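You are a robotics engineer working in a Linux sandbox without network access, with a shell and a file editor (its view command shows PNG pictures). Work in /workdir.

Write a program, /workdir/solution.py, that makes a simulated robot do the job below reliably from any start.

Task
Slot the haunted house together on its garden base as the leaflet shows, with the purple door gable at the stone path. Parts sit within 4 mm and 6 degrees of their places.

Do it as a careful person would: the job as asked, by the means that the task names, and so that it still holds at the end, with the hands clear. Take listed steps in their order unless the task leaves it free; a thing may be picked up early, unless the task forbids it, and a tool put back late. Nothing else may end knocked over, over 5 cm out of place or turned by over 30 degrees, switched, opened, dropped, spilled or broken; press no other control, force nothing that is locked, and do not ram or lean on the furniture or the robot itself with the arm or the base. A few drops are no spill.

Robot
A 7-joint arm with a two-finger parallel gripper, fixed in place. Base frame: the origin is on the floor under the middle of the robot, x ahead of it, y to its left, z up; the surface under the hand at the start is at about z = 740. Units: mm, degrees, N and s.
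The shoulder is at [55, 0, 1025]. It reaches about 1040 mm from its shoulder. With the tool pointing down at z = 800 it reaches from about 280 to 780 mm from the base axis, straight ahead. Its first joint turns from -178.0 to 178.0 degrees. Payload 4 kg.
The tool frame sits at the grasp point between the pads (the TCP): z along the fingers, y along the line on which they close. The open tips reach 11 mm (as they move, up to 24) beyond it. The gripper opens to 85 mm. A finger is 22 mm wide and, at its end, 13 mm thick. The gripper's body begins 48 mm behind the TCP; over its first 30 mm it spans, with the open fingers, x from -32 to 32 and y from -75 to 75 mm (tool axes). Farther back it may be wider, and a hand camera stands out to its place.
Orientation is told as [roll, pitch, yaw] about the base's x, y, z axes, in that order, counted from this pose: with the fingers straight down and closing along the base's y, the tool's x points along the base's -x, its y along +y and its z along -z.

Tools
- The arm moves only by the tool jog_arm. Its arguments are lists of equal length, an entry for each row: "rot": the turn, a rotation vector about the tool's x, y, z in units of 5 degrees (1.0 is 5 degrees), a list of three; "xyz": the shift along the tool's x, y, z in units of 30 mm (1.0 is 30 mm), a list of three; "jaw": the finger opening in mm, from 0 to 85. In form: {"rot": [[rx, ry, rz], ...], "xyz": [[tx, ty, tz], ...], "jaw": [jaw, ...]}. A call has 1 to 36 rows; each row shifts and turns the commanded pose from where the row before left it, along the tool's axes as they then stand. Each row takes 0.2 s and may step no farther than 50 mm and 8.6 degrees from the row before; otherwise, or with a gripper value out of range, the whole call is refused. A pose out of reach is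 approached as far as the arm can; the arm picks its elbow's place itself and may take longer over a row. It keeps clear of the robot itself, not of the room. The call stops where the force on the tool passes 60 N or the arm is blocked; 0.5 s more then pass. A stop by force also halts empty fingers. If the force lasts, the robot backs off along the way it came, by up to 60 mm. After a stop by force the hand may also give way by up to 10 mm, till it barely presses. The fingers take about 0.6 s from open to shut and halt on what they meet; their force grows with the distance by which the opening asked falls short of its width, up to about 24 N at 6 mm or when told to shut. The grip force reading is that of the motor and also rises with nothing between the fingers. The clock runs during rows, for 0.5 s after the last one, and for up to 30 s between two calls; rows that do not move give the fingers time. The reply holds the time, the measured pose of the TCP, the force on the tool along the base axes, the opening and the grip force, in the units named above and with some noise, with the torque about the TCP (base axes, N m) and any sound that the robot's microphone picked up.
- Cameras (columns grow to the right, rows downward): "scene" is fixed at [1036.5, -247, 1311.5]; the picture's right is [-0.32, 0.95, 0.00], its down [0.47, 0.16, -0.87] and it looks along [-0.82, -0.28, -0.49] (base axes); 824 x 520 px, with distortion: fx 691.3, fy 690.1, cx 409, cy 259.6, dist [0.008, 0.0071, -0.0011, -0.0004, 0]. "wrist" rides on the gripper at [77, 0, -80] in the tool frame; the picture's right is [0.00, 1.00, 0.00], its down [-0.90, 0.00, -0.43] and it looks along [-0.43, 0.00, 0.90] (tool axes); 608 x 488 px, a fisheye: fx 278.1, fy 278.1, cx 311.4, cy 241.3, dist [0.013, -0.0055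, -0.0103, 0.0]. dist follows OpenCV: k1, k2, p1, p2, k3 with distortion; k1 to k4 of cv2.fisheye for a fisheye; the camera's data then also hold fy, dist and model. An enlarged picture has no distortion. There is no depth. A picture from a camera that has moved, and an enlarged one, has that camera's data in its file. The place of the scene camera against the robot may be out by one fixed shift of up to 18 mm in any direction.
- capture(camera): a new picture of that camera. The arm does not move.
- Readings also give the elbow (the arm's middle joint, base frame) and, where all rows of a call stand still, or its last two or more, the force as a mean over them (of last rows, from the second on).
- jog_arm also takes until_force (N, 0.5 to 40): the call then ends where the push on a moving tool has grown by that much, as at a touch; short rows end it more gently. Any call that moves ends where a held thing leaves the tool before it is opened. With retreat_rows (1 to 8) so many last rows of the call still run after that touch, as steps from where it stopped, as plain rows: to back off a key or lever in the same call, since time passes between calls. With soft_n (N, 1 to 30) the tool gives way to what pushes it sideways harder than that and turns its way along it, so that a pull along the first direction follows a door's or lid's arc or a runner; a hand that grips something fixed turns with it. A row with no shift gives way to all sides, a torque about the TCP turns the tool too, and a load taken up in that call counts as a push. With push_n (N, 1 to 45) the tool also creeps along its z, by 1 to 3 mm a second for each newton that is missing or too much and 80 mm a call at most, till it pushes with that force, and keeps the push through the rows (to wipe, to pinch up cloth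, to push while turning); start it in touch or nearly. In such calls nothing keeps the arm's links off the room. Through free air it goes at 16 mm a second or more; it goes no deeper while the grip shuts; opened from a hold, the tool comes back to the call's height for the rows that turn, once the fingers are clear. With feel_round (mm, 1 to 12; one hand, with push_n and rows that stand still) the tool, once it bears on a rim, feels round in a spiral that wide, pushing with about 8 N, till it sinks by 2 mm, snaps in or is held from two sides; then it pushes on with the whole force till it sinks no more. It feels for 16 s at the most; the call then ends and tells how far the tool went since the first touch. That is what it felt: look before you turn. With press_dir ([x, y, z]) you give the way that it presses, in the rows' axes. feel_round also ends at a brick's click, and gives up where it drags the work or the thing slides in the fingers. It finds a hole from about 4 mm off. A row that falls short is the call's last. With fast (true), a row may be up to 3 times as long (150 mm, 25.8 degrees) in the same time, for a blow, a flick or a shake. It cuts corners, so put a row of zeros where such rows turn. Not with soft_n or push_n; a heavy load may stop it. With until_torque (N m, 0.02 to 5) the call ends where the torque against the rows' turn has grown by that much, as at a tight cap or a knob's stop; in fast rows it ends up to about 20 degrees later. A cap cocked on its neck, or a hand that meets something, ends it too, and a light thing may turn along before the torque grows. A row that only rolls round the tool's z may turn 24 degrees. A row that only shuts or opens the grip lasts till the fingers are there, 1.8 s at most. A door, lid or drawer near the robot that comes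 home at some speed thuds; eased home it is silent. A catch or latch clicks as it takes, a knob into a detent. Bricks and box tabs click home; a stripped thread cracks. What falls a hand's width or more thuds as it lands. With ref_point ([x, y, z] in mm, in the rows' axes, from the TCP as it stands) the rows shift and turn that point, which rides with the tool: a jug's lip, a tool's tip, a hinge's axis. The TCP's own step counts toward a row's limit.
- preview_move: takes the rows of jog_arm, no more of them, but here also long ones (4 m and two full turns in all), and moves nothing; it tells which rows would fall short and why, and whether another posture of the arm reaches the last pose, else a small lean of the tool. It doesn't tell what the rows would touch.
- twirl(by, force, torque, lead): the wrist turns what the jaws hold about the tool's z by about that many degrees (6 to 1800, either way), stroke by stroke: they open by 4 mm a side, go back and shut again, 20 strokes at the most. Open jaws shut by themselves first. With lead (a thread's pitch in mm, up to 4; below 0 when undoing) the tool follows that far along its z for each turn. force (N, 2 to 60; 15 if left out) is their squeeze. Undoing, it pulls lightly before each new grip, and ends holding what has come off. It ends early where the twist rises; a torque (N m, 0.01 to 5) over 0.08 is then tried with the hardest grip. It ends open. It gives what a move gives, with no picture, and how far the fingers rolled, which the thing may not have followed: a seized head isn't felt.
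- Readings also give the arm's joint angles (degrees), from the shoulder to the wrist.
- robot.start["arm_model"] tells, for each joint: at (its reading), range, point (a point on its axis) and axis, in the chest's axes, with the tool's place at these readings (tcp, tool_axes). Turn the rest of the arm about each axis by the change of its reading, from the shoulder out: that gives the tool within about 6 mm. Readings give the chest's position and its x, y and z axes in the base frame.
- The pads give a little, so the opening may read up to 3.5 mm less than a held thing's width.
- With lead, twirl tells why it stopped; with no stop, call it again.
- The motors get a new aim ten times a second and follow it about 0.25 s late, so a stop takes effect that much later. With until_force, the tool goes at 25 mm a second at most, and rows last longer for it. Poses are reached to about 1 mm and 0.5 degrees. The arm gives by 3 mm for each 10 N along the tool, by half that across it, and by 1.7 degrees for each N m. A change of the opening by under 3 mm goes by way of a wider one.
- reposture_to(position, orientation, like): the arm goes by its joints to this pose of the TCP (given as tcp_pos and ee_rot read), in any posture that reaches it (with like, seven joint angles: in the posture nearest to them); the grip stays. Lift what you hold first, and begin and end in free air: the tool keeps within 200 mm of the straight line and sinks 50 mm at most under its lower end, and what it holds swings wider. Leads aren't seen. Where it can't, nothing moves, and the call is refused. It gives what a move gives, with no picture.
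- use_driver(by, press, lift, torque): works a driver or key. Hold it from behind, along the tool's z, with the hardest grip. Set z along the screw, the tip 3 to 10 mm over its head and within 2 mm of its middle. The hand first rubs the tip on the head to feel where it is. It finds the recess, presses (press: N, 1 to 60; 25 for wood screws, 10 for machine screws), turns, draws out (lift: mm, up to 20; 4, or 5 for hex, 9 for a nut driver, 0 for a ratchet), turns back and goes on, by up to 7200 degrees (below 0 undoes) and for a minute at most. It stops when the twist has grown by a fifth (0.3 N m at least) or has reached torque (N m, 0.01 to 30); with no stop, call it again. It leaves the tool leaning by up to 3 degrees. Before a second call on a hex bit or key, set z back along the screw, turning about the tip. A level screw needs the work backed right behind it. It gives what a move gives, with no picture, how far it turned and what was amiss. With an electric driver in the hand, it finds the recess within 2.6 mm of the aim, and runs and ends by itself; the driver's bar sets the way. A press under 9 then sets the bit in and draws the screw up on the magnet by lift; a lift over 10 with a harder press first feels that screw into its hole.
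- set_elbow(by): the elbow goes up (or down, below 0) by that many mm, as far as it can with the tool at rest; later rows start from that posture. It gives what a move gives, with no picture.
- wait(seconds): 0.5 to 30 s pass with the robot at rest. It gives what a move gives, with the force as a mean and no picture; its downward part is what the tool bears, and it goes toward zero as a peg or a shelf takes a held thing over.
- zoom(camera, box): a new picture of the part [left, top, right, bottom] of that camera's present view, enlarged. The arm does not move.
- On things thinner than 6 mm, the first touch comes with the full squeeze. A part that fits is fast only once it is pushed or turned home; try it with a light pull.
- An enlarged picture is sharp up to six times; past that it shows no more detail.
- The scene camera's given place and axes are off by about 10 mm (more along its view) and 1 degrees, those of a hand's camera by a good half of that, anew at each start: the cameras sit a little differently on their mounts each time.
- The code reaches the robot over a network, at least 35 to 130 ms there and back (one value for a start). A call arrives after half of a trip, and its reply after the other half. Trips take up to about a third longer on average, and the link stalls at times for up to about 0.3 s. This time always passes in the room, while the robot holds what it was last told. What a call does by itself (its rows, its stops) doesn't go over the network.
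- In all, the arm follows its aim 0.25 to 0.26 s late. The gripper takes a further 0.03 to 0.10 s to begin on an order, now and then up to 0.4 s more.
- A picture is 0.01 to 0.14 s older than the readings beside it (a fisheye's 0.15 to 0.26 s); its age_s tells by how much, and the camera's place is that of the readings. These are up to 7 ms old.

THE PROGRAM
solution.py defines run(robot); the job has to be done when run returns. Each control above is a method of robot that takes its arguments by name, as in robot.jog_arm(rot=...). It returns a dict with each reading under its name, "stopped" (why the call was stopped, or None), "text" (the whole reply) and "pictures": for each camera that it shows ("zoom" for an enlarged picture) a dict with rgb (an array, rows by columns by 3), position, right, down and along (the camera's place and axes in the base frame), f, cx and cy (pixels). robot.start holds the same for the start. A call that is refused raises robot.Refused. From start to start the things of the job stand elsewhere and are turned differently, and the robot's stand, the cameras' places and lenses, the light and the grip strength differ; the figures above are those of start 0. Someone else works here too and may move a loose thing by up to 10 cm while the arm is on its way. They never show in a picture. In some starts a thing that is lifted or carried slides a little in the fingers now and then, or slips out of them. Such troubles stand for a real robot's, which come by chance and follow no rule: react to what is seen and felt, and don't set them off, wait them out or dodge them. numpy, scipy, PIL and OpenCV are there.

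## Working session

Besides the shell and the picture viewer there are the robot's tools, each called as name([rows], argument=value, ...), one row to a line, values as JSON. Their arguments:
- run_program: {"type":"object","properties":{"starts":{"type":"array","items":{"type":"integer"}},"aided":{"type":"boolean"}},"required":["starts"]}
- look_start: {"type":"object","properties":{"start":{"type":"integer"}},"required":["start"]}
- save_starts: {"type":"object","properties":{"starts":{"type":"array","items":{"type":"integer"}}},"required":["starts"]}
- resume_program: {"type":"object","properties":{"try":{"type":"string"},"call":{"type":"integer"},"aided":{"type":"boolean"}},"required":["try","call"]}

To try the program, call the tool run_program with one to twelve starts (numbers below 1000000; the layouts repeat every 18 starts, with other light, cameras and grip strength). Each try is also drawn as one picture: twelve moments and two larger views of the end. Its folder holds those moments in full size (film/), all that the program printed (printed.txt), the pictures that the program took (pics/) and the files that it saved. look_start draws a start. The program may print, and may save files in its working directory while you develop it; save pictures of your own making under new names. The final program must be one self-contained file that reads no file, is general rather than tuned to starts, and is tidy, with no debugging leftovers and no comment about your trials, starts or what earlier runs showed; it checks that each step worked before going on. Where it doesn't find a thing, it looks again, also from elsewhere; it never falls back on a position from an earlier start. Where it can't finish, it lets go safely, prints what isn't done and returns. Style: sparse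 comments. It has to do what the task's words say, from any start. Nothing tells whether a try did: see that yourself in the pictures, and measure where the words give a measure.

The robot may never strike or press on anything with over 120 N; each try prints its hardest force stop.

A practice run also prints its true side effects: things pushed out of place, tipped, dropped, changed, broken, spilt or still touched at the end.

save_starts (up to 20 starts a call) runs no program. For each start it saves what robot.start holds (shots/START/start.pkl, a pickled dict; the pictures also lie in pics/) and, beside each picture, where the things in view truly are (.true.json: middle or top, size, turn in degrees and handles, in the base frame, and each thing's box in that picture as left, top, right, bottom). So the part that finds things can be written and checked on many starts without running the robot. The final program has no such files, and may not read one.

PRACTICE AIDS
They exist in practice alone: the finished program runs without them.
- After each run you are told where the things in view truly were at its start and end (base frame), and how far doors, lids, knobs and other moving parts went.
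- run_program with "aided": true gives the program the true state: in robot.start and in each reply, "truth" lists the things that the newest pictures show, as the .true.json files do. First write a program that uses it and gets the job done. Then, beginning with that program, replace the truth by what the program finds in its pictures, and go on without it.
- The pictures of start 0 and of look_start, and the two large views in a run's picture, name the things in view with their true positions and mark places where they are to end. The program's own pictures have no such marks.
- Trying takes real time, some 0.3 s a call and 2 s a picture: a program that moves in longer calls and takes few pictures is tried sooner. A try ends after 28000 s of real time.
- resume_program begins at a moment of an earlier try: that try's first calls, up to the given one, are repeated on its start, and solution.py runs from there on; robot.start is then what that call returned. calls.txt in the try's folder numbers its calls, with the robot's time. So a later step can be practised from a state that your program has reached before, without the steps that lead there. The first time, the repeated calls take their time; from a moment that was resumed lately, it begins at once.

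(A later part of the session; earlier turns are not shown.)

```bash
cd /workdir; cat dev/vision.py
```

```text
"""Slots the haunted house together on its garden base."""
from collections import namedtuple
from functools import cache

import cv2
import numpy as np
from scipy.ndimage import map_coordinates
from scipy.spatial.transform import Rotation


# ---------------------------------------------------------------- poses

def pose(at=(0, 0, 0), turn=(0, 0, 0)):
    T = np.eye(4)
    T[:3, :3] = Rotation.from_rotvec(turn, degrees=True).as_matrix()
    T[:3, 3] = at
    return T


def flat(x, y, z, yaw=0):
    return pose((x, y, z), (0, 0, yaw))


def carry(T, points):
    return np.asarray(points, float) @ T[:3, :3].T + T[:3, 3]


def inv(T):
    return np.linalg.inv(T)


def turn_of(T):
    return Rotation.from_matrix(T[:3, :3]).as_rotvec(degrees=True)


def vector_of(T):
    return np.r_[T[:3, 3], turn_of(T)]


def bearing(v):
    return np.degrees(np.arctan2(v[1], v[0]))


def raised(T, height):
    return pose((0, 0, height)) @ T


def wrap(angle):
    return (angle + 180) % 360 - 180


def norm(v):
    return np.linalg.norm(v, axis=-1)


# ---------------------------------------------------------------- the kit

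def tint(rgb):
    """Log colour as two chroma values and a brightness."""
    r, g, b = np.moveaxis(np.log(np.asarray(rgb, np.float32) + 10), -1, 0)
    return np.stack([r - g, b - g, (r + g + b) / 3], -1)


PALETTE = dict(green=(85, 125, 70), orange=(150, 66, 20), purple=(80, 46, 88), grey=(95, 80, 76),
               white=(150, 135, 115), bark=(55, 33, 20), rim=(82, 58, 44), slate=(55, 49, 56),
               cap=(72, 66, 70), brick=(115, 45, 30), wood=(190, 135, 88), pumpkin=(225, 100, 45), stone=(200, 188, 170))
COLOUR = {name: i for i, name in enumerate(PALETTE)}
TINTS = tint(list(PALETTE.values()))
SPREAD = np.array([0.13, 0.18, 0.45], np.float32)
UPRIGHT = pose(turn=(90, 0, 0))


def mirrored(half):
    return np.array(half + [(-x, y) for x, y in half[::-1] if x], float)


def rounded(a, b, r):
    return np.array([((a - r) * sx + r * np.cos(t), (b - r) * sy + r * np.sin(t))
                     for k, (sx, sy) in enumerate([(1, 1), (-1, 1), (-1, -1), (1, -1)])
                     for t in np.radians(90 * k + np.arange(4) * 30)])


def oblong(x0, x1, y0, y1):
    return np.array([(x0, y0), (x1, y0), (x1, y1), (x0, y1)], float)


def within(outline, points):
    a, b = outline, np.roll(outline, -1, 0)
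    x, y = points[:, :1], points[:, 1:2]
    rise = np.where(b[:, 1] == a[:, 1], 1e-9, b[:, 1] - a[:, 1])
    cut = ((a[:, 1] > y) != (b[:, 1] > y)) & (x < a[:, 0] + (y - a[:, 1]) * (b[:, 0] - a[:, 0]) / rise)
    return cut.sum(1) % 2 == 1


def grid(outline, step, inset=4):
    low, high = outline.min(0), outline.max(0)
    xs, ys = (np.linspace(a + inset, b - inset, int((b - a) / step) + 1) for a, b in zip(low, high))
    points = np.array([(x, y) for x in xs for y in ys])
    return points[within(outline, points)]


class Prism:
    """An anticlockwise outline drawn out from low to high along the z of its frame."""

    def __init__(self, outline, low, high, face=None, rim=None, frame=np.eye(4), holes=(), step=3.0):
        self.outline, self.low, self.high, self.frame = outline, low, high, frame
        rows, up = [], np.array([0, 0, 1.0])
        for loop in [outline] + [hole[::-1] for hole in holes]:
            sides = np.roll(loop, -1, 0) - loop
            headings = np.array([bearing(side) for side in sides])
            bends = abs(wrap(headings - np.roll(headings, 1)))
            for a, b, *ends in zip(loop, loop + sides, bends, np.roll(bends, -1)):
                length = norm(b - a)
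                along = np.r_[(b - a) / length, 0]
                out = np.cross(along, up)
                n = int(round(length / step)) if length > 2 else 0
                for k in range(n):
                    for z, sign in ((low, -1), (high, 1)):
                        p = np.r_[a + (b - a) * (k + 0.5) / n, z]
                        if face:
                            rows.append([*p, *along, *-out, *up * sign, COLOUR[face], 8])
                        if rim:
                            rows.append([*p, *along, *-up * sign, *out, COLOUR[rim], high - low])
                n = max(3, int((high - low) / step)) if rim else 0
                for k in range(n):
                    for end, sign, bend in zip((a, b), (1, -1), ends):
                        p = np.r_[end, low + (high - low) * (k + 1) / (n + 1)]
                        if bend > 32:
                            rows.append([*p, *up, *along * sign, *out, COLOUR[rim], length])
        # A row: point, tangent, way into its surface, that surface's normal, colour and breadth.
        self.edges = placed(frame, np.array(rows, float).reshape(-1, 14))

    def skin(self):
        rim = np.vstack([np.linspace(a, b, int(norm(b - a) / 3) + 2) for a, b in zip(self.outline, np.roll(self.outline, -1, 0))])
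        layers = [(grid(self.outline, 3, 1), z) for z in (self.low, self.high)]
        layers += [(rim, z) for z in np.linspace(self.low, self.high, int((self.high - self.low) / 4.1) + 2)]
        return carry(self.frame, np.vstack([np.c_[points, np.full(len(points), z)] for points, z in layers]))

    def hides(self, T, points, eye):
        back = inv(T @ self.frame)
        p = carry(back, points)
        ray = carry(back, eye) - p
        rise = np.where(abs(ray[:, 2]) < 1e-6, 1e-6, ray[:, 2])
        t = np.sort(np.c_[self.low - p[:, 2], self.high - p[:, 2]] / rise[:, None], 1).clip(0, 1)
        some = np.flatnonzero(t[:, 1] > t[:, 0])
        start = p[some, :2] + t[some, :1] * ray[some, :2]
        span = ((t[some, 1:] - t[some, :1]) * ray[some, :2])[:, None]
        side = np.roll(self.outline, -1, 0) - self.outline
        gap = self.outline - start[:, None]
        det = span[..., 0] * side[:, 1] - span[..., 1] * side[:, 0] + 1e-12
        u = (gap[..., 0] * side[:, 1] - gap[..., 1] * side[:, 0]) / det
        v = (gap[..., 0] * span[..., 1] - gap[..., 1] * span[..., 0]) / det
        hidden = np.zeros(len(p), bool)
        hidden[some] = ((u > 0) & (u < 1) & (v > 0) & (v < 1)).any(1) | within(self.outline, start)
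        return hidden


def placed(T, edges):
    moved = edges.copy()
    moved[:, :12] = (edges[:, :12].reshape(-1, 4, 3) @ T[:3, :3].T).reshape(-1, 12)
    moved[:, :3] += T[:3, 3]
    return moved


def plate(half, colour):
    return [Prism(mirrored(half), -2, 2, colour, 'rim', UPRIGHT, step=2.5)]


def tab(w):
    return [(w - 2.2, -11.5), (w, -9.3), (w, 0)]


GABLE = tab(20) + [(55, 0), (55, 62), (46.8, 70.9), (44.3, 66.6), (44.3, 35.2), (39.7, 35.2), (39.7, 75.3),
                   (37.6, 81), (0, 122)]
SIDE = [(33.1, 0), (35.6, 6), (35.6, 35.5), (40.4, 35.5), (40.4, 6), (42.9, 0), (51, 0), (51, 70)]
GHOST = tab(11) + [(17, 0), (15.7, 21.4), (22, 27.7), (23, 32.8), (20, 33.8), (15.2, 31.4), (14.3, 43.6),
                   (12.8, 47.8), (10.1, 51.4), (5.4, 54.4), (0, 55.4)]
GHOST_FACE = [(-5.5, 41), (5.5, 41), (0, 31)]
TREE = tab(11) + [(13.8, 0), (13.7, 2), (6.9, 13.9), (6.5, 36.3), (19.9, 47.7), (25.8, 64.1), (23.7, 65.5),
                  (16.9, 51.8), (6.4, 44.7), (6.2, 60.2), (17.9, 77), (16.7, 81), (6.1, 68.8), (6, 75.8), (0, 92)]
ROOF = [(0, 66.1), (60.6, 0), (62.8, 2.1), (0, 70.5), (-62.8, 2.1), (-60.6, 0)]
SLOTS = {'window gable': (-28, 56, 20), 'door gable': (-28, -20, 20), 'ghost': (60, -48, 11), 'tree': (68, 30, 11)}
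THICK, PLAY = 16.0, 0.8

SHAPES = {
    'base': [Prism(rounded(100, 75, 10), -THICK, 0, 'green',
                   holes=[oblong(x - w - 1.5, x + w + 1.5, y - 3.4, y + 3.4) for x, y, w in SLOTS.values()])],
    'rack': [Prism(rounded(61, 95, 6), -THICK, 0, 'wood', step=4)],
    'window gable': plate(GABLE, 'grey'),
    'door gable': plate(GABLE, 'purple'),
    'side': plate(SIDE, 'orange'),
    'ghost': plate(GHOST, 'white'),
    'tree': plate(TREE, 'bark'),
    'roof': [Prism(np.array(ROOF), -52, 52, None, 'slate', UPRIGHT),
             Prism(oblong(-9, 9, -9, 9), 61, 94.8, None, 'brick'),
             Prism(oblong(-10, 10, -10, 10), 94.8, 97.3, 'cap')],
}


class Thing:
    """A body whose pose is kept relative to whatever it stands in."""

    def __init__(self, kind, local, parent=None):
        self.kind, self.local, self.parent = kind, local, parent
        self.prisms = SHAPES[kind]
        self.corners = np.vstack([carry(p.frame, np.c_[p.outline, np.full(len(p.outline), z)])
                                  for p in self.prisms for z in (p.low, p.high)])
        self.middle = (self.corners.min(0) + self.corners.max(0)) / 2
        self.skin = np.vstack([prism.skin() for prism in self.prisms])

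    @property
    def T(self):
        return self.parent.T @ self.local if self.parent else self.local

    @property
    def hinge(self):
        """A level frame in the middle of the thing."""
        return pose(carry(self.T, self.middle))

    def put(self, T, parent):
        self.local, self.parent = (inv(parent.T) @ T if parent else T), parent


class Relief:
    """The height of the highest thing over each spot of the table."""

    def __init__(self, things, centre, floor):
        self.corner, self.map = centre[:2] - 700, np.full((700, 700), floor, np.float32)
        for thing in things:
            points = carry(thing.T, thing.skin)
            np.maximum.at(self.map, self.cells(points), points[:, 2])
        self.map = cv2.dilate(self.map, np.ones((3, 3)))

    def cells(self, points):
        return tuple(np.moveaxis(((points[..., :2] - self.corner) / 2).astype(int).clip(0, 699), -1, 0))

    def gaps(self, points):
        return points[..., 2] - self.map[self.cells(points)]


def tip_of(opening):
    return 25 - 13 * (opening / 85) ** 2


def hand_shape(tool, opening):
    """The fingers and the palm as blocks that hide things."""
    gap, tip = opening / 2, tip_of(opening)
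    blocks = [Prism(oblong(-34, 34, -75, 75), -120, -46)]
    for near, far, x, z in ((0.2, 9, 12.5, tip), (5, 19, 15, tip - 3), (4, 42, 21, tip - 24)):
        blocks += [Prism(oblong(-x, x, gap + near, gap + far), -50, z),
                   Prism(oblong(-x, x, -gap - far, -gap - near), -50, z)]
    return [(block, tool) for block in blocks]


@cache
def hand_points(opening):
    """Points that fill the fingers, knuckles, palm, camera and wrist, in the tool's frame."""
    gap, tip, span = opening / 2, tip_of(opening), min(opening / 2 + 46, 75)
    boxes = [((-11, 11), (gap, gap + 12), (-20, tip)), ((-11, 11), (-gap - 12, -gap), (-20, tip)),
             ((-20, 20), (-span, span), (-60, -20)), ((-32, 32), (-40, 40), (-80, -48)),
             ((35, 95), (-45, 45), (-95, -70)), ((-45, 45), (-30, 30), (-250, -100))]
    return np.vstack([np.stack(np.meshgrid(*(np.linspace(a, b, 2 + int((b - a) / 8)) for a, b in box)), -1).reshape(-1, 3)
                      for box in boxes])


# ---------------------------------------------------------------- seeing

class Camera:
    def __init__(self):
        self.mount = np.eye(4)
        self.cast = np.zeros(3, np.float32)


class View:
    def __init__(self, picture, camera, blockers=()):
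        self.picture, self.camera, self.blockers = picture, camera, list(blockers)
        self.rgb = picture['rgb'].astype(np.float32)
        self.size = np.array(self.rgb.shape[1::-1])
        self.given = np.eye(4)
        axes = np.stack([picture['right'], picture['down'], picture['along']], 1)
        self.given[:3, :3] = Rotation.from_matrix(axes).as_matrix()
        self.given[:3, 3] = picture['position']

    @property
    def T(self):
        return self.given @ self.camera.mount

    def project(self, points, T=None):
        pic = self.picture
        q = carry(inv(self.T if T is None else T), points)
        xy = q[..., :2] / np.maximum(q[..., 2:], 1e-3)
        r2 = (xy ** 2).sum(-1, keepdims=True) + 1e-12
        if pic.get('model') == 'fisheye':
            a = np.arctan(np.sqrt(r2))
            xy = xy * a * (1 + sum(k * a ** (2 * i + 2) for i, k in enumerate(pic['dist']))) / np.sqrt(r2)
            xy = np.where(a > 1.1, 99, xy)
        elif 'dist' in pic:
            k1, k2 = pic['dist'][:2]
            xy = xy * (1 + k1 * np.minimum(r2, 1) + k2 * np.minimum(r2, 1) ** 2)
        return xy * (pic['f'], pic.get('fy', pic['f'])) + (pic['cx'], pic['cy'])

    def shows(self, uv, border=1):
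        return ((uv > border) & (uv < self.size - 1 - border)).all(-1)

    def sample(self, uv, blur=0):
        rgb = cv2.GaussianBlur(self.rgb, (0, 0), blur) if blur else self.rgb
        return np.stack([map_coordinates(rgb[..., c], [uv[..., 1], uv[..., 0]], order=1, mode='nearest')
                         for c in range(3)], -1)

    def unlike(self, rgb, colour):
        return (((tint(rgb) - self.camera.cast - TINTS[colour]) / SPREAD) ** 2).sum(-1)

    def clear(self, points, world):
        """Which points nothing hides."""
        free = np.ones(len(points), bool)
        for prism, T in self.blockers + [(p, thing.T) for thing in world for p in thing.prisms]:
            free[free] = ~prism.hides(T, points[free], self.T[:3, 3])
        return free

    def outline(self, things, world):
        """The edge samples of these things that ought to show."""
        e = np.vstack([placed(thing.T, prism.edges) for thing in things for prism in thing.prisms])
        sight = self.T[:3, 3] - e[:, :3]
        e = e[((sight * e[:, 9:12]).sum(1) > 0.03 * norm(sight)) & self.shows(self.project(e[:, :3]), 6)]
        at, across = self.across(e)
        breadth = -((self.project(e[:, :3] + e[:, 6:9] * e[:, 13:]) - at) * across).sum(1)
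        e = e[breadth > 4]
        return e[self.clear(e[:, :3] + 0.05 * e[:, 9:12] + 0.3 * e[:, 6:9], world)]

    def across(self, edges):
        """Where edge samples fall in the picture, and the way out of their surfaces."""
        at = self.project(edges[:, :3])
        along = self.project(edges[:, :3] + 0.5 * edges[:, 3:6]) - at
        out = np.c_[along[:, 1], -along[:, 0]] / (norm(along)[:, None] + 1e-9)
        inward = self.project(edges[:, :3] + 0.5 * edges[:, 6:9]) - at
        return at, out * -np.sign((out * inward).sum(1))[:, None]

    def profile(self, edges, at, out, span, step):
        """Along each sample's normal: the offsets (pixels) of steps out of its colour, and their worth."""
        n = int(span / step) + 5
        s = np.arange(-n, n + 1) * step
        rgb = self.sample(at[:, None] + s[None, :, None] * out[:, None], max(0.7, 0.6 * step))
        slope = norm(rgb[:, 2:] - rgb[:, :-2])
        level = norm(rgb[:, 2:] + rgb[:, :-2]) / 2 + 25
        unlike = self.unlike(rgb, edges[:, 12].astype(int)[:, None])
        inner, outer = unlike[:, :-6], unlike[:, 6:]
        a, b, c = slope[:, 1:-3], slope[:, 2:-2], slope[:, 3:-1]
        contrast = b / level[:, 2:-2]
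        worth = contrast / (contrast + 0.15) * np.exp(-inner / 8) * np.where(outer > inner + 1, 1, 0.5)
        worth *= (b >= a) & (b > c) & (contrast > 0.04)
        return s[3:-3] + step * np.clip((a - c) / np.minimum(2 * (a - 2 * b + c), -1e-6), -0.5, 0.5), worth

    def scale(self, edges):
        return self.picture['f'] / norm(edges[:, :3] - self.T[:3, 3])

    def match(self, edges, reach):
        """For each sample, where within reach (mm) its surface's colour ends."""
        (at, out), scale = self.across(edges), self.scale(edges)
        span = np.maximum(reach * scale, 1.5)[:, None]
        s, worth = self.profile(edges, at, out, span.max(), max(0.75, np.median(span) / 14))
        worth *= np.exp(-0.4 * (s / span) ** 2) * (abs(s) <= span + 0.4)
        best = np.arange(len(edges)), worth.argmax(1)
        return at + s[best][:, None] * out, out, scale, worth[best] > 0.1


def family(thing, world):
    return [t for t in world if thing in (t, t.parent)]


def vote(views, thing, world, spread):
    """Shifts and turns a thing over the table, by up to spread, to where its edges have most support."""
    hinge, nudges = thing.hinge, np.diag([spread, spread, 0.6 * spread])
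    line = np.linspace(-1, 1, 21)
    grid = np.stack(np.meshgrid(line, line, line), -1).reshape(-1, 3)
    support = -0.01 * norm(grid)
    for view in views:
        edges = view.outline(family(thing, world), world)
        if len(edges) < 12:
            continue
        at, out = view.across(edges)
        points = carry(inv(hinge), edges[:, :3])
        rates = np.array([((view.project(carry(hinge @ flat(x, y, 0, yaw), points)) - at) * out).sum(1) * 20
                          for x, y, yaw in nudges / 20])
        step = max(0.75, 0.3 * np.median(view.scale(edges)))
        _, worth = view.profile(edges, at, out, min(abs(rates).sum(0).max(), 150), step)
        width = np.maximum(0.04 * norm(rates.T) / step, 1)[:, None]
        worth = np.max([np.roll(worth, k, 1) * np.exp(-0.5 * (k / width) ** 2) for k in range(-6, 7)], 0)
        for row, rate in zip(worth, rates.T):
            support += np.interp(grid @ rate / step, np.arange(len(row)) - len(row) // 2, row, 0, 0)
    x, y, yaw = grid[support.argmax()] @ nudges
    thing.put(hinge @ flat(x, y, 0, yaw) @ inv(hinge) @ thing.T, thing.parent)


def fit(views, thing, world, slack, reaches, hinge=None, with_mount=False):
    """Fits a thing's pose, and its parts with it, to the edges in these views.

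    slack is how far it may be off along and about the axes of hinge. Returns the
    share of the edges that were found where the fit puts them.
    """
    group, hinge = family(thing, world), thing.hinge if hinge is None else hinge
    camera, first, first_mount = views[0].camera, inv(hinge) @ thing.T, views[0].camera.mount
    slack = np.r_[slack, [8, 8, 8, 1.5, 1.5, 1.5] if with_mount else np.zeros(6)]
    free, own = np.flatnonzero(slack), np.concatenate([prism.edges[:, 12] for prism in thing.prisms])
    x, share = np.zeros(12), 0.0
    for reach in reaches:
        sights, notes, total = [], [], 0.1
        for view in views:
            edges = view.outline(group, world)
            if len(edges):
                spot, out, scale, ok = view.match(edges, reach)
                # Edges that run one way in a picture count about as much as those that run the other way.
                upright, mine = abs(out[:, 0]) > abs(out[:, 1]), np.isin(edges[:, 12], own)
                weight = np.where(mine, 1, 0.3)
                weight /= np.where(upright, weight[upright].sum(), weight[~upright].sum()) + 12
                total += weight.sum()
                sights.append((view, carry(inv(thing.T), edges[ok, :3]), spot[ok], out[ok]))
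                notes += list(np.c_[scale, weight, np.where(mine, 0.1, PLAY)][ok])
        if len(notes) < 12:
            return 0.0
        scale, weight, play = np.transpose(notes)

        def misses(x):
            T, mount = hinge @ pose(x[:3], x[3:6]) @ first, first_mount @ pose(x[6:9], x[9:])
            return np.concatenate([((v.project(carry(T, p), v.given @ mount if with_mount else None) - spot)
                                    * out).sum(1) for v, p, spot, out in sights])

        for soft in (0.6, 0.3, 0.2, 0.15):
            miss = misses(x)
            J = np.stack([(misses(x + 0.01 * np.eye(12)[k]) - miss) / 0.01 for k in free], 1)
            width = np.maximum(np.maximum(soft * reach, play) * scale, 0.5)
            w = 30 * weight / (0.5 + (play * scale) ** 2) / (1 + (miss / width) ** 2) ** 2
            H = J.T @ (J * w[:, None]) + np.diag(slack[free] ** -2.0)
            x[free] -= np.linalg.solve(H, J.T @ (w * miss) + x[free] / slack[free] ** 2)
        thing.put(hinge @ pose(x[:3], x[3:6]) @ first, thing.parent)
        camera.mount = first_mount @ pose(x[6:9], x[9:])
        share = weight[abs(misses(x)) < np.maximum(np.maximum(0.45, play) * scale, 1.0)].sum() / total
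    return share


def patches(kind):
    """Rows of point and colour by which a thing is known from afar; colour -1 - c means anything but c."""
    def ring(a, b, z, colour):
        return [(*p, z, -1 - COLOUR[colour]) for t in np.linspace(-0.9, 0.9, 6)
                for p in ((a, t * b), (-a, t * b), (t * a, b), (t * a, -b))]

    if kind == 'base':
        rows = [(x, y, 0, COLOUR['green']) for x, y in grid(oblong(-97, 97, -72, 72), 24) if x > -10 or y > -15]
        rows += [(x, y, 0, COLOUR['pumpkin']) for x in (-80, -72, -64) for y in (-46, -53)]
        rows += [(x, y, 0, COLOUR['stone']) for x in (-32, -24) for y in (-28, -48, -68)]
        rows += ring(109, 84, 0, 'green')
    elif kind == 'rack':
        rows = [(x, y, 0, COLOUR['wood']) for x, y in grid(oblong(-59, 59, -93, 93), 26)] + ring(71, 105, 0, 'wood')
    elif kind == 'roof':
        rows = [(x, y, 70.7 - 1.09 * abs(x), COLOUR['slate']) for x, y in grid(oblong(-61, 61, -50, 50), 17)]
        rows += [(0, 0, z, COLOUR['brick']) for z in (76, 82)]
        rows += [(x, y, max(2, 70.7 - 1.09 * abs(x)), c) for x, y, _, c in ring(71, 60, 0, 'slate')]
    else:
        outline, edges = SHAPES[kind][0].outline, SHAPES[kind][0].edges
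        colour, step = edges[0, 12], np.sqrt(cv2.contourArea(outline.astype(np.float32)) / 26)
        rows = [(x, 0, z, colour) for x, z in grid(outline, step)]
        halo = (edges[:, :3] - 6 * edges[:, 6:9])[(edges[:, 12] == colour) & (edges[:, 1] > 0)]
        halo = halo[~within(outline, halo[:, ::2])]
        rows += [(x, 0, z, -1 - colour) for x, _, z in halo[::len(halo) // 20]]
        rows += [(x, 0, z, COLOUR['cap']) for x, z in GHOST_FACE * 3 if kind == 'ghost']
    return np.array(rows, float)


def search(views, rows, centre, z, radius, cell=4.0, yaws=range(0, 360, 6)):
    """The level pose near centre at which these patches best match the pictures, and its score."""
    pad, n = int(150 / cell), int(radius / cell)
    line = np.arange(-n - pad, n + pad + 1) * cell
    ground = np.stack(np.meshgrid(line + centre[0], line + centre[1], indexing='ij'), -1)
    keys = [(int(c), 8 * round(h / 8)) for h, c in rows[:, 2:]]
    spots, likeness, maps = {}, {}, {}
    for colour, h in set(keys):
        plain = max(colour, -1 - colour)
        if h not in spots:
            points = np.dstack([ground, np.full(ground.shape[:2], z + h)])
            spots[h] = [v.project(points).astype(np.float32) for v in views]
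        if plain not in likeness:
            likeness[plain] = [cv2.GaussianBlur(np.exp(-v.unlike(v.rgb, plain) / 4), (0, 0), 1.2) for v in views]
        total = sum(cv2.remap(like, uv, None, cv2.INTER_LINEAR) for like, uv in zip(likeness[plain], spots[h]))
        seen = sum(v.shows(uv) for v, uv in zip(views, spots[h]))
        maps[colour, h] = (total / np.maximum(seen, 1) * (1 if colour >= 0 else -1)).astype(np.float32)
    best = (-np.inf, None)
    for yaw in yaws:
        score = np.zeros((2 * n + 1, 2 * n + 1), np.float32)
        for key, (i, j, _) in zip(keys, np.rint(carry(flat(0, 0, 0, yaw), rows[:, :3]) / cell).astype(int) + pad):
            score += maps[key][i:i + 2 * n + 1, j:j + 2 * n + 1]
        i, j = np.unravel_index(score.argmax(), score.shape)
        if score[i, j] > best[0]:
            best = (score[i, j], flat(*ground[i + pad, j + pad], z, yaw))
    return best[1], best[0] / (rows[:, 3] >= 0).sum()
```

```bash
cd /workdir; cat dev/arm.py
```

```text
# ---------------------------------------------------------------- moving

DOWN = pose(turn=(180, 0, 0))
REACH = 730.0
GIVE = np.array([0.15, 0.15, 0.3])


class Trouble(Exception):
    pass


def tilt_of(T):
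    return np.degrees(np.arccos(np.clip(-T[2, 2], -1, 1)))


def upward(T):
    """A frame at the tool whose y is the tool's and whose z is as near to straight up as the pads allow."""
    x = np.cross(T[:3, 1], (0, 0, 1))
    frame = T.copy()
    frame[:3, 0], frame[:3, 2] = x / norm(x), np.cross(x / norm(x), T[:3, 1])
    return frame


def lifted(T, height):
    return pose(height * upward(T)[:3, 2]) @ T


class Arm:
    def __init__(self, robot):
        self.robot, self.now = robot, robot.start
        self.offset = np.zeros(3)
        self.jaw = min(85.0, self.now['opening'])
        self.aim = self.T
        model = self.now['arm_model']
        self.shoulder = np.array([*model['point'][0][:2], 0]) + self.now['chest position']
        self.hand = norm(np.subtract(model['tcp'], model['point'][5]))
        self.links = norm(np.diff(model['point'][1::2], axis=0))
        self.lens = inv(self.T) @ View(self.now['pictures']['wrist'], None).given

    @property
    def T(self):
        """The measured pose of the tool, in the frame in which the wrist camera's place is given."""
        T = pose(self.now['tcp_pos'] + self.offset)
        T[:3, :3] = Rotation.from_euler('xyz', self.now['ee_rot'], degrees=True).as_matrix() @ np.diag([-1, 1, -1])
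        return T

    def align(self, tools, lenses):
        """Separates the camera's place on the hand from the offset between the two readings."""
        A = np.vstack([np.c_[T[:3, :3], np.eye(3)] for T in tools] + [np.c_[np.zeros((3, 3)), 0.1 * np.eye(3)]])
        b = np.concatenate([L[:3, 3] - T[:3, 3] for T, L in zip(tools, lenses)] + [np.zeros(3)])
        x = np.linalg.lstsq(A, b, rcond=None)[0]
        self.lens[:3, 3] = x[:3]
        self.offset = self.offset + x[3:]
        self.aim = pose(x[3:]) @ self.aim

    def stretch(self, T):
        return norm(T[:3, 3] - self.hand * T[:3, 2] - self.shoulder)

    def bend(self, T):
        """The angle between the forearm and the tool, with the elbow up."""
        wrist = T[:3, 3] - self.hand * T[:3, 2] - self.shoulder
        upper, fore, span = *self.links, norm(wrist)
        slope = np.arcsin(wrist[2] / span) - np.arccos(np.clip((span ** 2 + fore ** 2 - upper ** 2) / (2 * span * fore), -1, 1))
        return np.degrees(np.arccos(np.r_[np.cos(slope) * wrist[:2] / norm(wrist[:2]), np.sin(slope)] @ T[:3, 2]))

    def twist(self, T):
        """How far the wrist is rolled from having the camera on the far side."""
        return wrap(bearing(T[:, 1]) + 90 - bearing(T[:3, 3] - self.shoulder))

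    def drawn_in(self, T, limit=REACH - 8):
        wrist = T[:3, 3] - self.hand * T[:3, 2] - self.shoulder
        excess = norm(wrist[:2]) - np.sqrt(max(limit ** 2 - wrist[2] ** 2, 0))
        return pose((*(-wrist[:2] / norm(wrist[:2]) * max(excess, 0)), 0)) @ T

    def rows(self, poses):
        steps = [inv(a) @ b for a, b in zip([self.aim] + poses, poses)]
        return dict(rot=[(turn_of(s) / 5).tolist() for s in steps], xyz=[(s[:3, 3] / 30).tolist() for s in steps],
                    jaw=[float(self.jaw)] * len(steps))

    def can_pass(self, poses):
        legs = [self.path(a, b, 200, eased=False) for a, b in zip([self.aim] + poses, poses)]
        try:
            reply = self.robot.preview_move(**self.rows([T for leg in legs for T in leg[::-1][::len(leg) // 6 + 1][::-1]]))
        except self.robot.Refused:
            return False
        print('    preview', reply['text'][:150])  #DEBUG
        return 'fall short' not in reply['text']

    def jog(self, poses, **options):
        """Runs through these poses. Returns why it stopped, if it did."""
        for k in range(0, len(poses), 36):
            chain = [self.aim] + poses[k:k + 36]
            self.now = self.robot.jog_arm(**self.rows(chain[1:]), **options)
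            stop, self.aim = self.now['stopped'], chain[-1]
            if not stop and 'out of reach' in self.now['text']:
                stop = 'at the limit of its reach'
            if 'push_n' in options:
                self.aim = self.T @ pose(-GIVE * (self.now['contact_force'] @ self.T[:3, :3]))
            elif stop and 'as much as was asked' in stop:
                line = np.linspace(chain[0][:3, 3], chain[-1][:3, 3], 1000)
                self.aim = pose(line[norm(line - self.T[:3, 3]).argmin()] - self.aim[:3, 3]) @ self.aim
            elif stop or norm(self.T[:3, 3] - self.aim[:3, 3]) > 8:
                self.aim = self.T
            if stop:
                return stop
        return None

    def path(self, a, b, step, eased=True):
        """Poses from a to b, rolling the way that keeps the wrist off its stop."""
        swing = self.twist(b) - self.twist(a) + wrap(bearing(b[:3, 3] - self.shoulder) - bearing(a[:3, 3] - self.shoulder))
        rest = turn_of(inv(a) @ flat(0, 0, 0, -swing) @ b)
        n = max(norm(b[:3, 3] - a[:3, 3]) / step, (abs(swing) + norm(rest)) / 8)
        n = int(n * 1.25 + 3 if eased else n + 1)
        speed = np.minimum(1, np.minimum(np.arange(n) + 0.3, np.arange(n)[::-1] + 0.1) / 1.7) if eased else np.ones(n)
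        poses = []
        for t in np.cumsum(speed) / speed.sum():
            T = flat(0, 0, 0, t * swing) @ a @ pose(turn=t * rest)
            T[:3, 3] = a[:3, 3] + t * (b[:3, 3] - a[:3, 3])
            poses.append(T)
        return poses

    def follow(self, poses):
        stop = self.jog(poses + poses[-1:])
        if stop:
            raise Trouble('the arm was ' + stop)

    def move(self, T, step=30):
        self.follow(self.path(self.aim, T, step))

    def travel(self, T):
        """Rises to the height of T and goes across, or goes across first if T is lower."""
        rise = T[2, 3] - self.aim[2, 3]
        corner = raised(self.aim, rise) if rise > 0 else raised(T, -rise)
        legs = [(self.aim, corner), (corner, T)] if abs(rise) > 4 else [(self.aim, T)]
        limit = max(REACH - 8, min(self.stretch(self.aim), REACH), min(self.stretch(T), REACH))
        self.follow([self.drawn_in(P, limit) for a, b in legs for P in self.path(a, b, 40)])

    def creep(self, T, force, step=5):
        """Goes straight to T unless something is touched first. Returns whether it was."""
        stop = self.jog(self.path(self.aim, T, step, eased=False), until_force=force)
        if stop and 'as much as was asked' not in stop:
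            raise Trouble('the arm was ' + stop)
        return bool(stop)

    def settle(self, T, point=(0, 0, 0), within=0.6, tries=8):
        """Brings a point that rides with the tool to where T puts it."""
        for attempt in range(tries):
            askew = inv(T) @ self.T
            askew[:3, 3] = 0
            goal = T if norm(turn_of(askew)) > 0.6 else T @ pose(point - carry(askew, point))
            miss = carry(self.T, point) - carry(T, point)
            if norm(turn_of(askew)) < 0.6 and norm(miss[:2]) < within * (1 + attempt / 8) and abs(miss[2]) < 1.5:
                return
            if attempt:
                slip = inv(self.aim) @ self.T
                self.aim = self.aim @ pose(0.5 * slip[:3, 3], turn_of(slip) * (abs(turn_of(slip)) > 0.33))
            if self.jog(self.path(self.aim, goal, 5, eased=False) + [goal @ pose((0, 0, 0.02))], until_force=5):
                return

    def straighten(self):
        """Leaves a posture with the shoulder thrown back or the elbow swung out."""
        joints = self.now['joint angles']
        if joints[1] < 0 or abs(joints[2]) > 50:
            way = bearing(self.T[:3, 3] - self.shoulder)
            T = flat(*self.shoulder[:2], 1080, way) @ flat(420, 0, 0) @ DOWN
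            turn = Rotation.from_matrix(T[:3, :3] @ np.diag([-1, 1, -1])).as_euler('xyz', degrees=True)
            try:
                self.now = self.robot.reposture_to(position=T[:3, 3].tolist(), orientation=turn.tolist(),
                                                   like=[float(way), 15, 0, 85, 0, 80, 0])
                self.aim = self.T
            except self.robot.Refused as refusal:
                print('Keeping the first posture:', refusal)

    def grip(self, opening):
        self.jaw = opening
        self.jog([self.aim])
        return self.now['opening']
```

```bash
cd /workdir; sed -n 1,330p dev/job.py
```

```text
# ---------------------------------------------------------------- grasps and places

Grasp = namedtuple('Grasp', 'tool width opening way')
Place = namedtuple('Place', 'stand local depth stage')
FACES, EDGES, SCOOP = range(3)
SEATED, RACKED, LOOSE = range(3)

STEPS = ['window gable', 'door gable', 'side', 'side', 'roof', 'ghost', 'tree']
RACKS = [[('window gable', 75, 0), ('tree', 0, 0), ('side', -75, -12)],
         [('door gable', 75, 0), ('side', 0, -12), ('ghost', -75, 0)]]
HOUSE = flat(-28, 18, 0)
SEATS = {**{kind: [flat(x, y, 0)] for kind, (x, y, _) in SLOTS.items()},
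         'roof': [HOUSE @ flat(0, 0, 55.9, yaw) for yaw in (0, 180)],
         'side': [HOUSE @ flat(x, 0, 0, yaw) for x in (-42, 42) for yaw in (90, -90)]}
SEAT_DEPTH = {'side': 80, 'roof': 8}
SLOT_DEPTH = 11.5
# Where the fingertips may reach to on a part's faces; the first is the usual hold.
GABLE_TIPS = [(0, 69), (0, 107), (22, 78), (-22, 78)]
TIPS = {'window gable': GABLE_TIPS, 'door gable': GABLE_TIPS, 'side': [(0, 41), (0, 57), (30, 50), (-30, 50)],
        'roof': [(0, 69)], 'ghost': [(0, 18), (0, 41)], 'tree': [(0, 37), (0, 74)]}
# Where a plate has edges for both pads: the middle, the way across and the width.
GABLE_SPANS = [(53.5, 35.4, 0, 70.9), (-53.5, 35.4, 0, 70.9), (0, -13.5, 90, 40), (0, 83.2, 90, 79.4)]
SPANS = {'window gable': GABLE_SPANS, 'door gable': GABLE_SPANS, 'side': [(x, 35, 0, 70) for x in (0, 22, -22, 52, -52)],
         'ghost': [(0, 22, 0, 66.9), (0, 8, 90, 34), (0, 47, 90, 29.5), (0, -13.5, 90, 22)],
         'tree': [(0, 25, 90, 13.5), (0, -13.5, 90, 22)]}
SCOOP_SLOPE, OVERHANG = 40, 21
FREE_SPOTS = {'base': [(0, 15), (30, -10), (60, -10), (85, -10), (10, -55), (-60, -55), (60, 62)],
              'rack': [(x, y) for x in (-35, 0, 35) for y in (-50, -37, 37, 50)]}


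def grasps(part, way):
    """The holds of one sort: on the faces or the chimney, across the edges of a lying plate, or under its top end."""
    if way == FACES:
        width, most = 20 if part.kind == 'roof' else 4, 56 if part.fallen else 32
        return [Grasp(flat(x, 0, z + 25, yaw) @ DOWN @ pose((0, 0, 25 * (k > 0)), (0, lean, 0)) @ pose((0, 0, -25 * (k > 0))),
                      width, width + (20 if part.stage == LOOSE else 28), way)
                for k, (x, z) in enumerate(TIPS[part.kind][:None if part.stage == LOOSE else 1])
                for yaw in range(0, 360, 90 if part.kind == 'roof' else 180) for lean in range(-most, most + 1, 4)]
    if way == EDGES:
        return [Grasp(flat(x, 0, z, face) @ UPRIGHT @ flat(0, 0, tip_of(min(width + 11, 85)) - 2, across + yaw) @ DOWN,
                      width, min(width + 11, 85), way)
                for x, z, across, width in SPANS.get(part.kind, []) for face in (0, 180) for yaw in (0, 180)]
    return [Grasp(flat(0, 0, part.corners[:, 2].max() - depth + 25, yaw) @ DOWN, 4, 24, way)
            for depth in (20, 14, 9.5) for yaw in (0, 180) if part.kind != 'roof']


def propped(part, T, share=1.0):
    """A lying plate's pose when it has been tipped about its foot, by this share of the way to the scoop's slope."""
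    up = np.sign(T[2, 1])
    foot = np.array([0, -2 * up, part.corners[:, 2].min()])
    angle = share * (SCOOP_SLOPE - np.degrees(np.arcsin(T[2, 2])))
    return T @ pose(foot, (-up * angle, 0, 0)) @ pose(-foot)


def way_in(part, T, grasp):
    """The poses of the open hand from where it comes down on a part at T to where it shuts."""
    if grasp.way != SCOOP:
        return [T @ grasp.tool]
    up, lift = np.sign(T[2, 1]), (grasp.opening - grasp.width) / 2
    end, final = (0, -2 * up, part.corners[:, 2].max()), propped(part, T)
    hand, ahead = final @ pose((0, up * lift, -1)) @ grasp.tool, -T[:3, 2]
    shares = np.linspace(0, 1 - 1.4 * lift / np.ptp(part.corners[:, 2]), 14)
    arc = [pose(carry(propped(part, T, t), end) - carry(final, end) + (1 + 6 * t) * ahead) @ hand for t in shares]
    return [pose(-4 * ahead) @ arc[0]] + arc


def shortfall(part, place):
    """How far a part's lowest point is from where a place would have it, in the stand's axes."""
    foot = foot_of(part, place)
    return carry(inv(place.stand.T) @ part.T, foot) - carry(place.local, foot)


def foot_of(part, place):
    heights = carry(place.local, part.corners)[:, 2]
    return part.corners[heights < heights.min() + 1].mean(0)


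class Part(Thing):
    def __init__(self, kind, local, rack=None):
        super().__init__(kind, local, rack)
        self.rack, self.slot, self.stage, self.fallen, self.failed = rack, local, RACKED, False, []

    def sits_in(self, place, within=3):
        there = carry(place.stand.T @ place.local, self.corners)
        return norm(there - carry(self.T, self.corners)).max() < within


# ---------------------------------------------------------------- the job

LEVEL = [15, 15, 0, 0, 0, 10]


class Job:
    def __init__(self, robot):
        self.robot, self.arm, self.wrist = robot, Arm(robot), Camera()
        self.whole = View(robot.start['pictures']['wrist'], self.wrist)
        self.world, self.parts, self.table, self.setbacks = [], [], 740.0, 0
        self.base = self.back = self.lost = None
        self.held = self.grasp = self.origin = self.first_hold = None

    # -- looking

    def picture(self, points=None):
        """A wrist picture: the whole view, or enlarged round these points."""
        blockers = hand_shape(self.arm.T, self.arm.now['opening'])
        if points is None:
            return View(self.robot.capture(camera='wrist')['pictures']['wrist'], self.wrist, blockers)
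        size = self.whole.size
        uv = self.whole.project(points, self.arm.T @ self.arm.lens @ self.wrist.mount)
        low, high = np.clip([uv.min(0), uv.max(0)], size / 2 - 190, size / 2 + 190)
        half = max((high - low).max() / 2 + 8, 50)
        middle = np.clip((low + high) / 2, half, size - half)
        box = [int(v) for v in (*(middle - half), *(middle + half))]
        return View(self.robot.zoom(camera='wrist', box=box)['pictures']['zoom'], self.wrist, blockers)

    def close_up(self, thing, margin=10):
        points = np.vstack([carry(t.T, t.corners) for t in family(thing, self.world)])
        return self.picture(np.vstack([points + margin * d for d in np.r_[np.eye(3)[:2], -np.eye(3)[:2]]]))

    def overlook(self, centre, out, aside, twist, lean=0, height=205):
        """Takes the hand to a viewpoint, given along and across the line from the shoulder to centre."""
        ray = flat(*centre[:2], self.table + THICK, bearing(centre[:2] - self.arm.shoulder[:2]))
        self.arm.travel(self.over(ray @ flat(out, aside, height, twist) @ DOWN @ pose(turn=(0, lean, 0)), REACH - 30))

    def place_by_colour(self, thing, views, centre, radius, cell=4.0):
        """Shifts and turns a thing over the table to where its colours match best. Returns the score."""
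        hinge, rows = thing.hinge, []
        for member in family(thing, self.world):
            some = patches(member.kind)
            if member is not thing:
                some = some[(some[:, 3] >= 0) & (some[:, 2] > 12)]
            rows.append(np.c_[carry(inv(hinge) @ member.T, some[:, :3]), some[:, 3]])
        found, score = search(views, np.vstack(rows), centre, hinge[2, 3], radius, cell)
        thing.local = found @ inv(hinge) @ thing.T
        return score

    def refine(self, thing, views, spreads):
        for spread in spreads:
            vote(views, thing, self.world, spread)
        return fit(views, thing, self.world, LEVEL, [2, 1.5, 1, 1])

    def find(self, thing, views, centre, radius):
        """Searches the views for a thing that has kept its height and tilt."""
        before = thing.T
        score, share = self.place_by_colour(thing, views, centre, radius), self.refine(thing, views, (14, 5))
        print(f'find {thing.kind} {score:.2f} {share:.2f}', vector_of(thing.T).round(1))  #DEBUG
        if score < 0.2 or share < 0.45:
            thing.local = before
        return thing.local is not before

    def seek(self, thing, radius):
        """Looks for a thing from several viewpoints round its last known place."""
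        centre = thing.T[:3, 3]
        for out, aside in [(-0.4, 0), (-0.3, 0.5), (-0.3, -0.5), (-0.8, 0), (0, 0.9), (0, -0.9)]:
            self.overlook(centre, out * radius, aside * radius, np.clip(self.arm.twist(self.arm.T), -90, 90), height=240)
            if self.find(thing, [self.picture()], centre, radius):
                return
        raise Trouble(f'the {thing.kind} was not found')

    def relocate(self, thing):
        """Measures a thing on the table again. Returns whether it was about where it was expected."""
        before = thing.T
        share = self.refine(thing, [self.close_up(thing)], (5,))
        print(f'  relocate {thing.kind} {share:.2f}', vector_of(inv(before) @ thing.T).round(2))  #DEBUG
        if share > 0.5:
            return True
        thing.local = before
        if not self.find(thing, [self.picture()], before[:2, 3], 140):
            self.seek(thing, 180)
            return False
        change = vector_of(inv(before) @ thing.T)
        return norm(change[:3]) < 6 and norm(change[3:]) < 4

    def calibrate(self):
        """Looks at the base from five viewpoints, to measure it and the camera's place on the hand together."""
        arm, base = self.arm, self.base
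        centre, wide, close, tools = base.T[:3, 3], [], [], []
        stations = [(-110, 110, 100), (-85, 80, 0, 0, 180), (-40, 0, 0, 22), (-85, -80, 0, 0, 180), (-110, -110, -100)]
        for station in stations[::1 if arm.twist(arm.T) > 0 else -1]:
            self.overlook(centre, *station)
            wide.append(self.picture())
            if not close:
                self.place_by_colour(base, wide, centre, 200)
            close.append(self.close_up(base, 20))
            tools.append(arm.T)
        arm.align(tools, [v.given for v in close])
        self.place_by_colour(base, wide, centre, 200)
        lawn = carry(base.T, [row[:3] for row in patches('base') if row[3] == COLOUR['green']])
        self.wrist.cast = np.median([tint(v.sample(v.project(lawn))) for v in wide], (0, 1)) - TINTS[COLOUR['green']]
        share = fit(close, base, self.world, [20, 20, 15, 0, 0, 10], [16, 12, 8, 4, 2, 1, 1], with_mount=True)
        print('calib', round(share, 2), vector_of(base.T).round(2), vector_of(self.wrist.mount).round(2), arm.offset.round(2), self.wrist.cast.round(2))  #DEBUG
        if share > 0.72:
            return wide
        self.wrist.mount, self.wrist.cast = np.eye(4), 0
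        base.local = flat(*base.T[:2, 3], centre[2], bearing(base.T[:, 0]))
        return None

    def survey(self):
        """Finds the base, both racks with their parts, and the roof."""
        arm, scene = self.arm, View(self.robot.start['pictures']['scene'], Camera())
        base = self.base = Thing('base', flat(0, 0, self.table + THICK))
        self.world.append(base)
        self.place_by_colour(base, [scene], arm.shoulder, 850, 8)
        arm.straighten()
        views = self.calibrate()
        for radius in (200, 500, 500):
            if not views:
                centre, views = base.T[:3, 3], []
                for aside in (-0.5, 0, 0.5):
                    self.overlook(centre, -150, aside * radius, 0, height=280)
                    views.append(self.picture())
                self.place_by_colour(base, views, centre, radius)
                views = self.calibrate()
        if not views:
            raise Trouble('the garden base was not found')
        self.table, centre = base.T[2, 3] - THICK, base.T[:3, 3]
        racks = [Thing('rack', pose(centre)) for _ in RACKS]
        groups = [[rack] + [Part(kind, flat(0, y, z), rack) for kind, y, z in load] for rack, load in zip(racks, RACKS)]
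        for group in groups + [[Part('roof', flat(*centre[:2], self.table))]]:
            self.world += group
            if not self.find(group[0], views, centre, 450):
                self.seek(group[0], 450)
        self.parts = [thing for thing in self.world if isinstance(thing, Part)]
        # The racks flank the base and the leaflet stands behind it.
        self.back = flat(*centre[:2], self.table, bearing(racks[0].T[:3, 3] - racks[1].T[:3, 3]))
        if carry(inv(self.back), arm.shoulder)[1] > 0:
            self.back = self.back @ flat(0, 0, 0, 180)

    def guesses(self, part, views, centre, radius):
        """Rounds of poses in which a lost part may have come to rest, the likelier first."""
        def resting(turns, heights):
            poses = []
            for turn in turns:
                for height in heights:
                    part.local = raised(turn, self.table + height - carry(turn, part.corners)[:, 2].min())
                    poses.append((self.place_by_colour(part, views, centre, radius, 3.0), part.T))
            return [T for _, T in sorted(poses, key=lambda p: -p[0])[:6]]

        yield [place.stand.T @ place.local for place in self.places(part)]
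        if part.kind == 'roof':
            yield resting([np.eye(4)], (0, THICK / 2, THICK, 75, 90))
            yield resting([pose(turn=t) for a in (20, 45) for t in ((a, 0, 0), (0, a, 0))], (0, THICK, 50))
        else:
            yield resting([UPRIGHT], (0, THICK / 2, THICK))
            yield resting([pose(turn=(90 - slope, 0, 0)) @ pose(turn=(0, spin, 0))
                           for slope in (25, 50, 75) for spin in (0, 90, 180)], (0, THICK, THICK + 60))

    def locate(self, part):
        """Finds a part that was dropped or is not as it was left, and notes how it stands or lies."""
        centre = part.hinge[:3, 3]
        for radius, aside in ((150, 60), (280, 160), (400, 280)):
            views = []
            for out, side in ((-80, -1), (-10, 0), (-80, 1)):
                self.overlook(centre, out, side * aside, 0, height=235)
                views.append(self.picture())
            for stand in self.world:
                before = stand.local
                if not isinstance(stand, Part) and self.refine(stand, views, (5,)) < 0.5:
                    stand.local = before
            self.world.append(part)
            for poses in self.guesses(part, views, centre, radius):
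                fits = []
                for part.local in poses:
                    fits.append((fit(views, part, self.world, [8, 8, 8, 15, 15, 10], [6, 4, 3, 2, 1.5, 1]), part.local))
                share, part.local = max(fits, key=lambda f: f[0])
                print(f'guess {part.kind}', np.round([f[0] for f in fits], 2), vector_of(part.hinge)[:3].round(1))  #DEBUG
                if share > 0.4 and self.inspect(part):
                    return
            self.world.remove(part)
        part.local = pose(centre - part.middle)
        raise Trouble(f'the {part.kind} was not found again')

    def inspect(self, part):
        """Measures a loose part closely from two sides. Returns whether it is really there."""
        views = []
        for aside in (70, -70):
            self.overlook(part.hinge[:3, 3], -70, aside, 0, height=160)
            views.append(self.close_up(part, 15))
        for slack in (6, 3):
            share = fit(views, part, self.world, [slack] * 3 + [2 * slack] * 3, [slack / 1.5, 2, 1, 1])
        print(f'inspect {part.kind} {share:.2f}', vector_of(part.hinge)[:3].round(1), part.T[:3, 1:3].T.round(2).tolist())  #DEBUG
        hook(self, part)  #DEBUG
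        if share < 0.55:
            return False
        part.stage, part.fallen = LOOSE, True
        for place in self.places(part):
            if part.sits_in(place):
                part.parent, part.local, part.stage = place.stand, place.local, place.stage
                break
        return True

    # -- planning

    def relief(self, *skip):
        return Relief([thing for thing in self.world if thing not in skip], self.base.T[:3, 3], self.table)

    def room_for(self, T, opening, relief):
        """Whether the hand can come down to T."""
        return all(relief.gaps(carry(lifted(T, height), hand_points(opening))).min() > 0 for height in (2, 25, 50, 80))

    def strain(self, T):
        """A cost that grows with the tool's tilt, towards the limits of the arm, and towards the leaflet."""
        stretch, twist, tilt = self.arm.stretch(T), abs(self.arm.twist(T)), tilt_of(T)
        _, behind, height = carry(inv(self.back) @ T, (0, 0, -self.arm.hand))
        return (1.5 * max(stretch - REACH + 25, 0) + 10 * max(stretch - REACH, 0) + 50 * (stretch > REACH)
                + 2 * max(330 - stretch, 0) + 0.05 * twist + 2 * max(twist - 140, 0) + 100 * max(twist - 170, 0)
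                + 10 * max(self.arm.bend(T) - 110, 0) + 0.5 * tilt + 3 * max(tilt - 50, 0)
                + (tilt > 25) * max(behind - 80 - 0.4 * height, 0))

    def takes(self, part, T, way, relief):
        """The grasps of one sort that suit a part at T, with their costs."""
        if way == SCOOP and (abs(T[2, 0]) > 0.14 or not -0.05 < T[2, 2] < 0.6):
            return
        for k, grasp in enumerate(grasps(part, way)):
            poses = way_in(part, T, grasp)
            if tilt_of(poses[0]) > 60 or part.stage == LOOSE and self.arm.stretch(poses[0]) > REACH:
                continue
            if all(self.room_for(P, grasp.opening, relief) for P in poses[:2] + poses[2::6]):
                cost = self.strain(lifted(poses[0], 20)) + 30 * sum(np.allclose(grasp.tool, tool) for tool in part.failed)
                if way == SCOOP:
                    cost += 0.1 * norm(carry(inv(self.back) @ poses[0], (0, 0, -100))[:2])
                yield cost + k * (0.05 if way == FACES else 1) * (part.stage == LOOSE), grasp

    def places(self, part):
        """The slots in which a part can stand: its seats that are still free, and its place in the rack."""
        taken = [p.local[:3, 3] for p in self.parts if p.kind == part.kind and p.stage == SEATED and p is not part]
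        flips = [flat(0, 0, 0, yaw) for yaw in ((0, 180) if part.fallen else (0,))]
        return ([Place(self.base, seat @ flip, SEAT_DEPTH.get(part.kind, SLOT_DEPTH), SEATED)
                 for seat in SEATS[part.kind] for flip in flips if all(norm(seat[:3, 3] - p) > 20 for p in taken)]
                + [Place(part.rack, part.slot @ flip, SLOT_DEPTH, RACKED) for flip in flips if part.rack])
```

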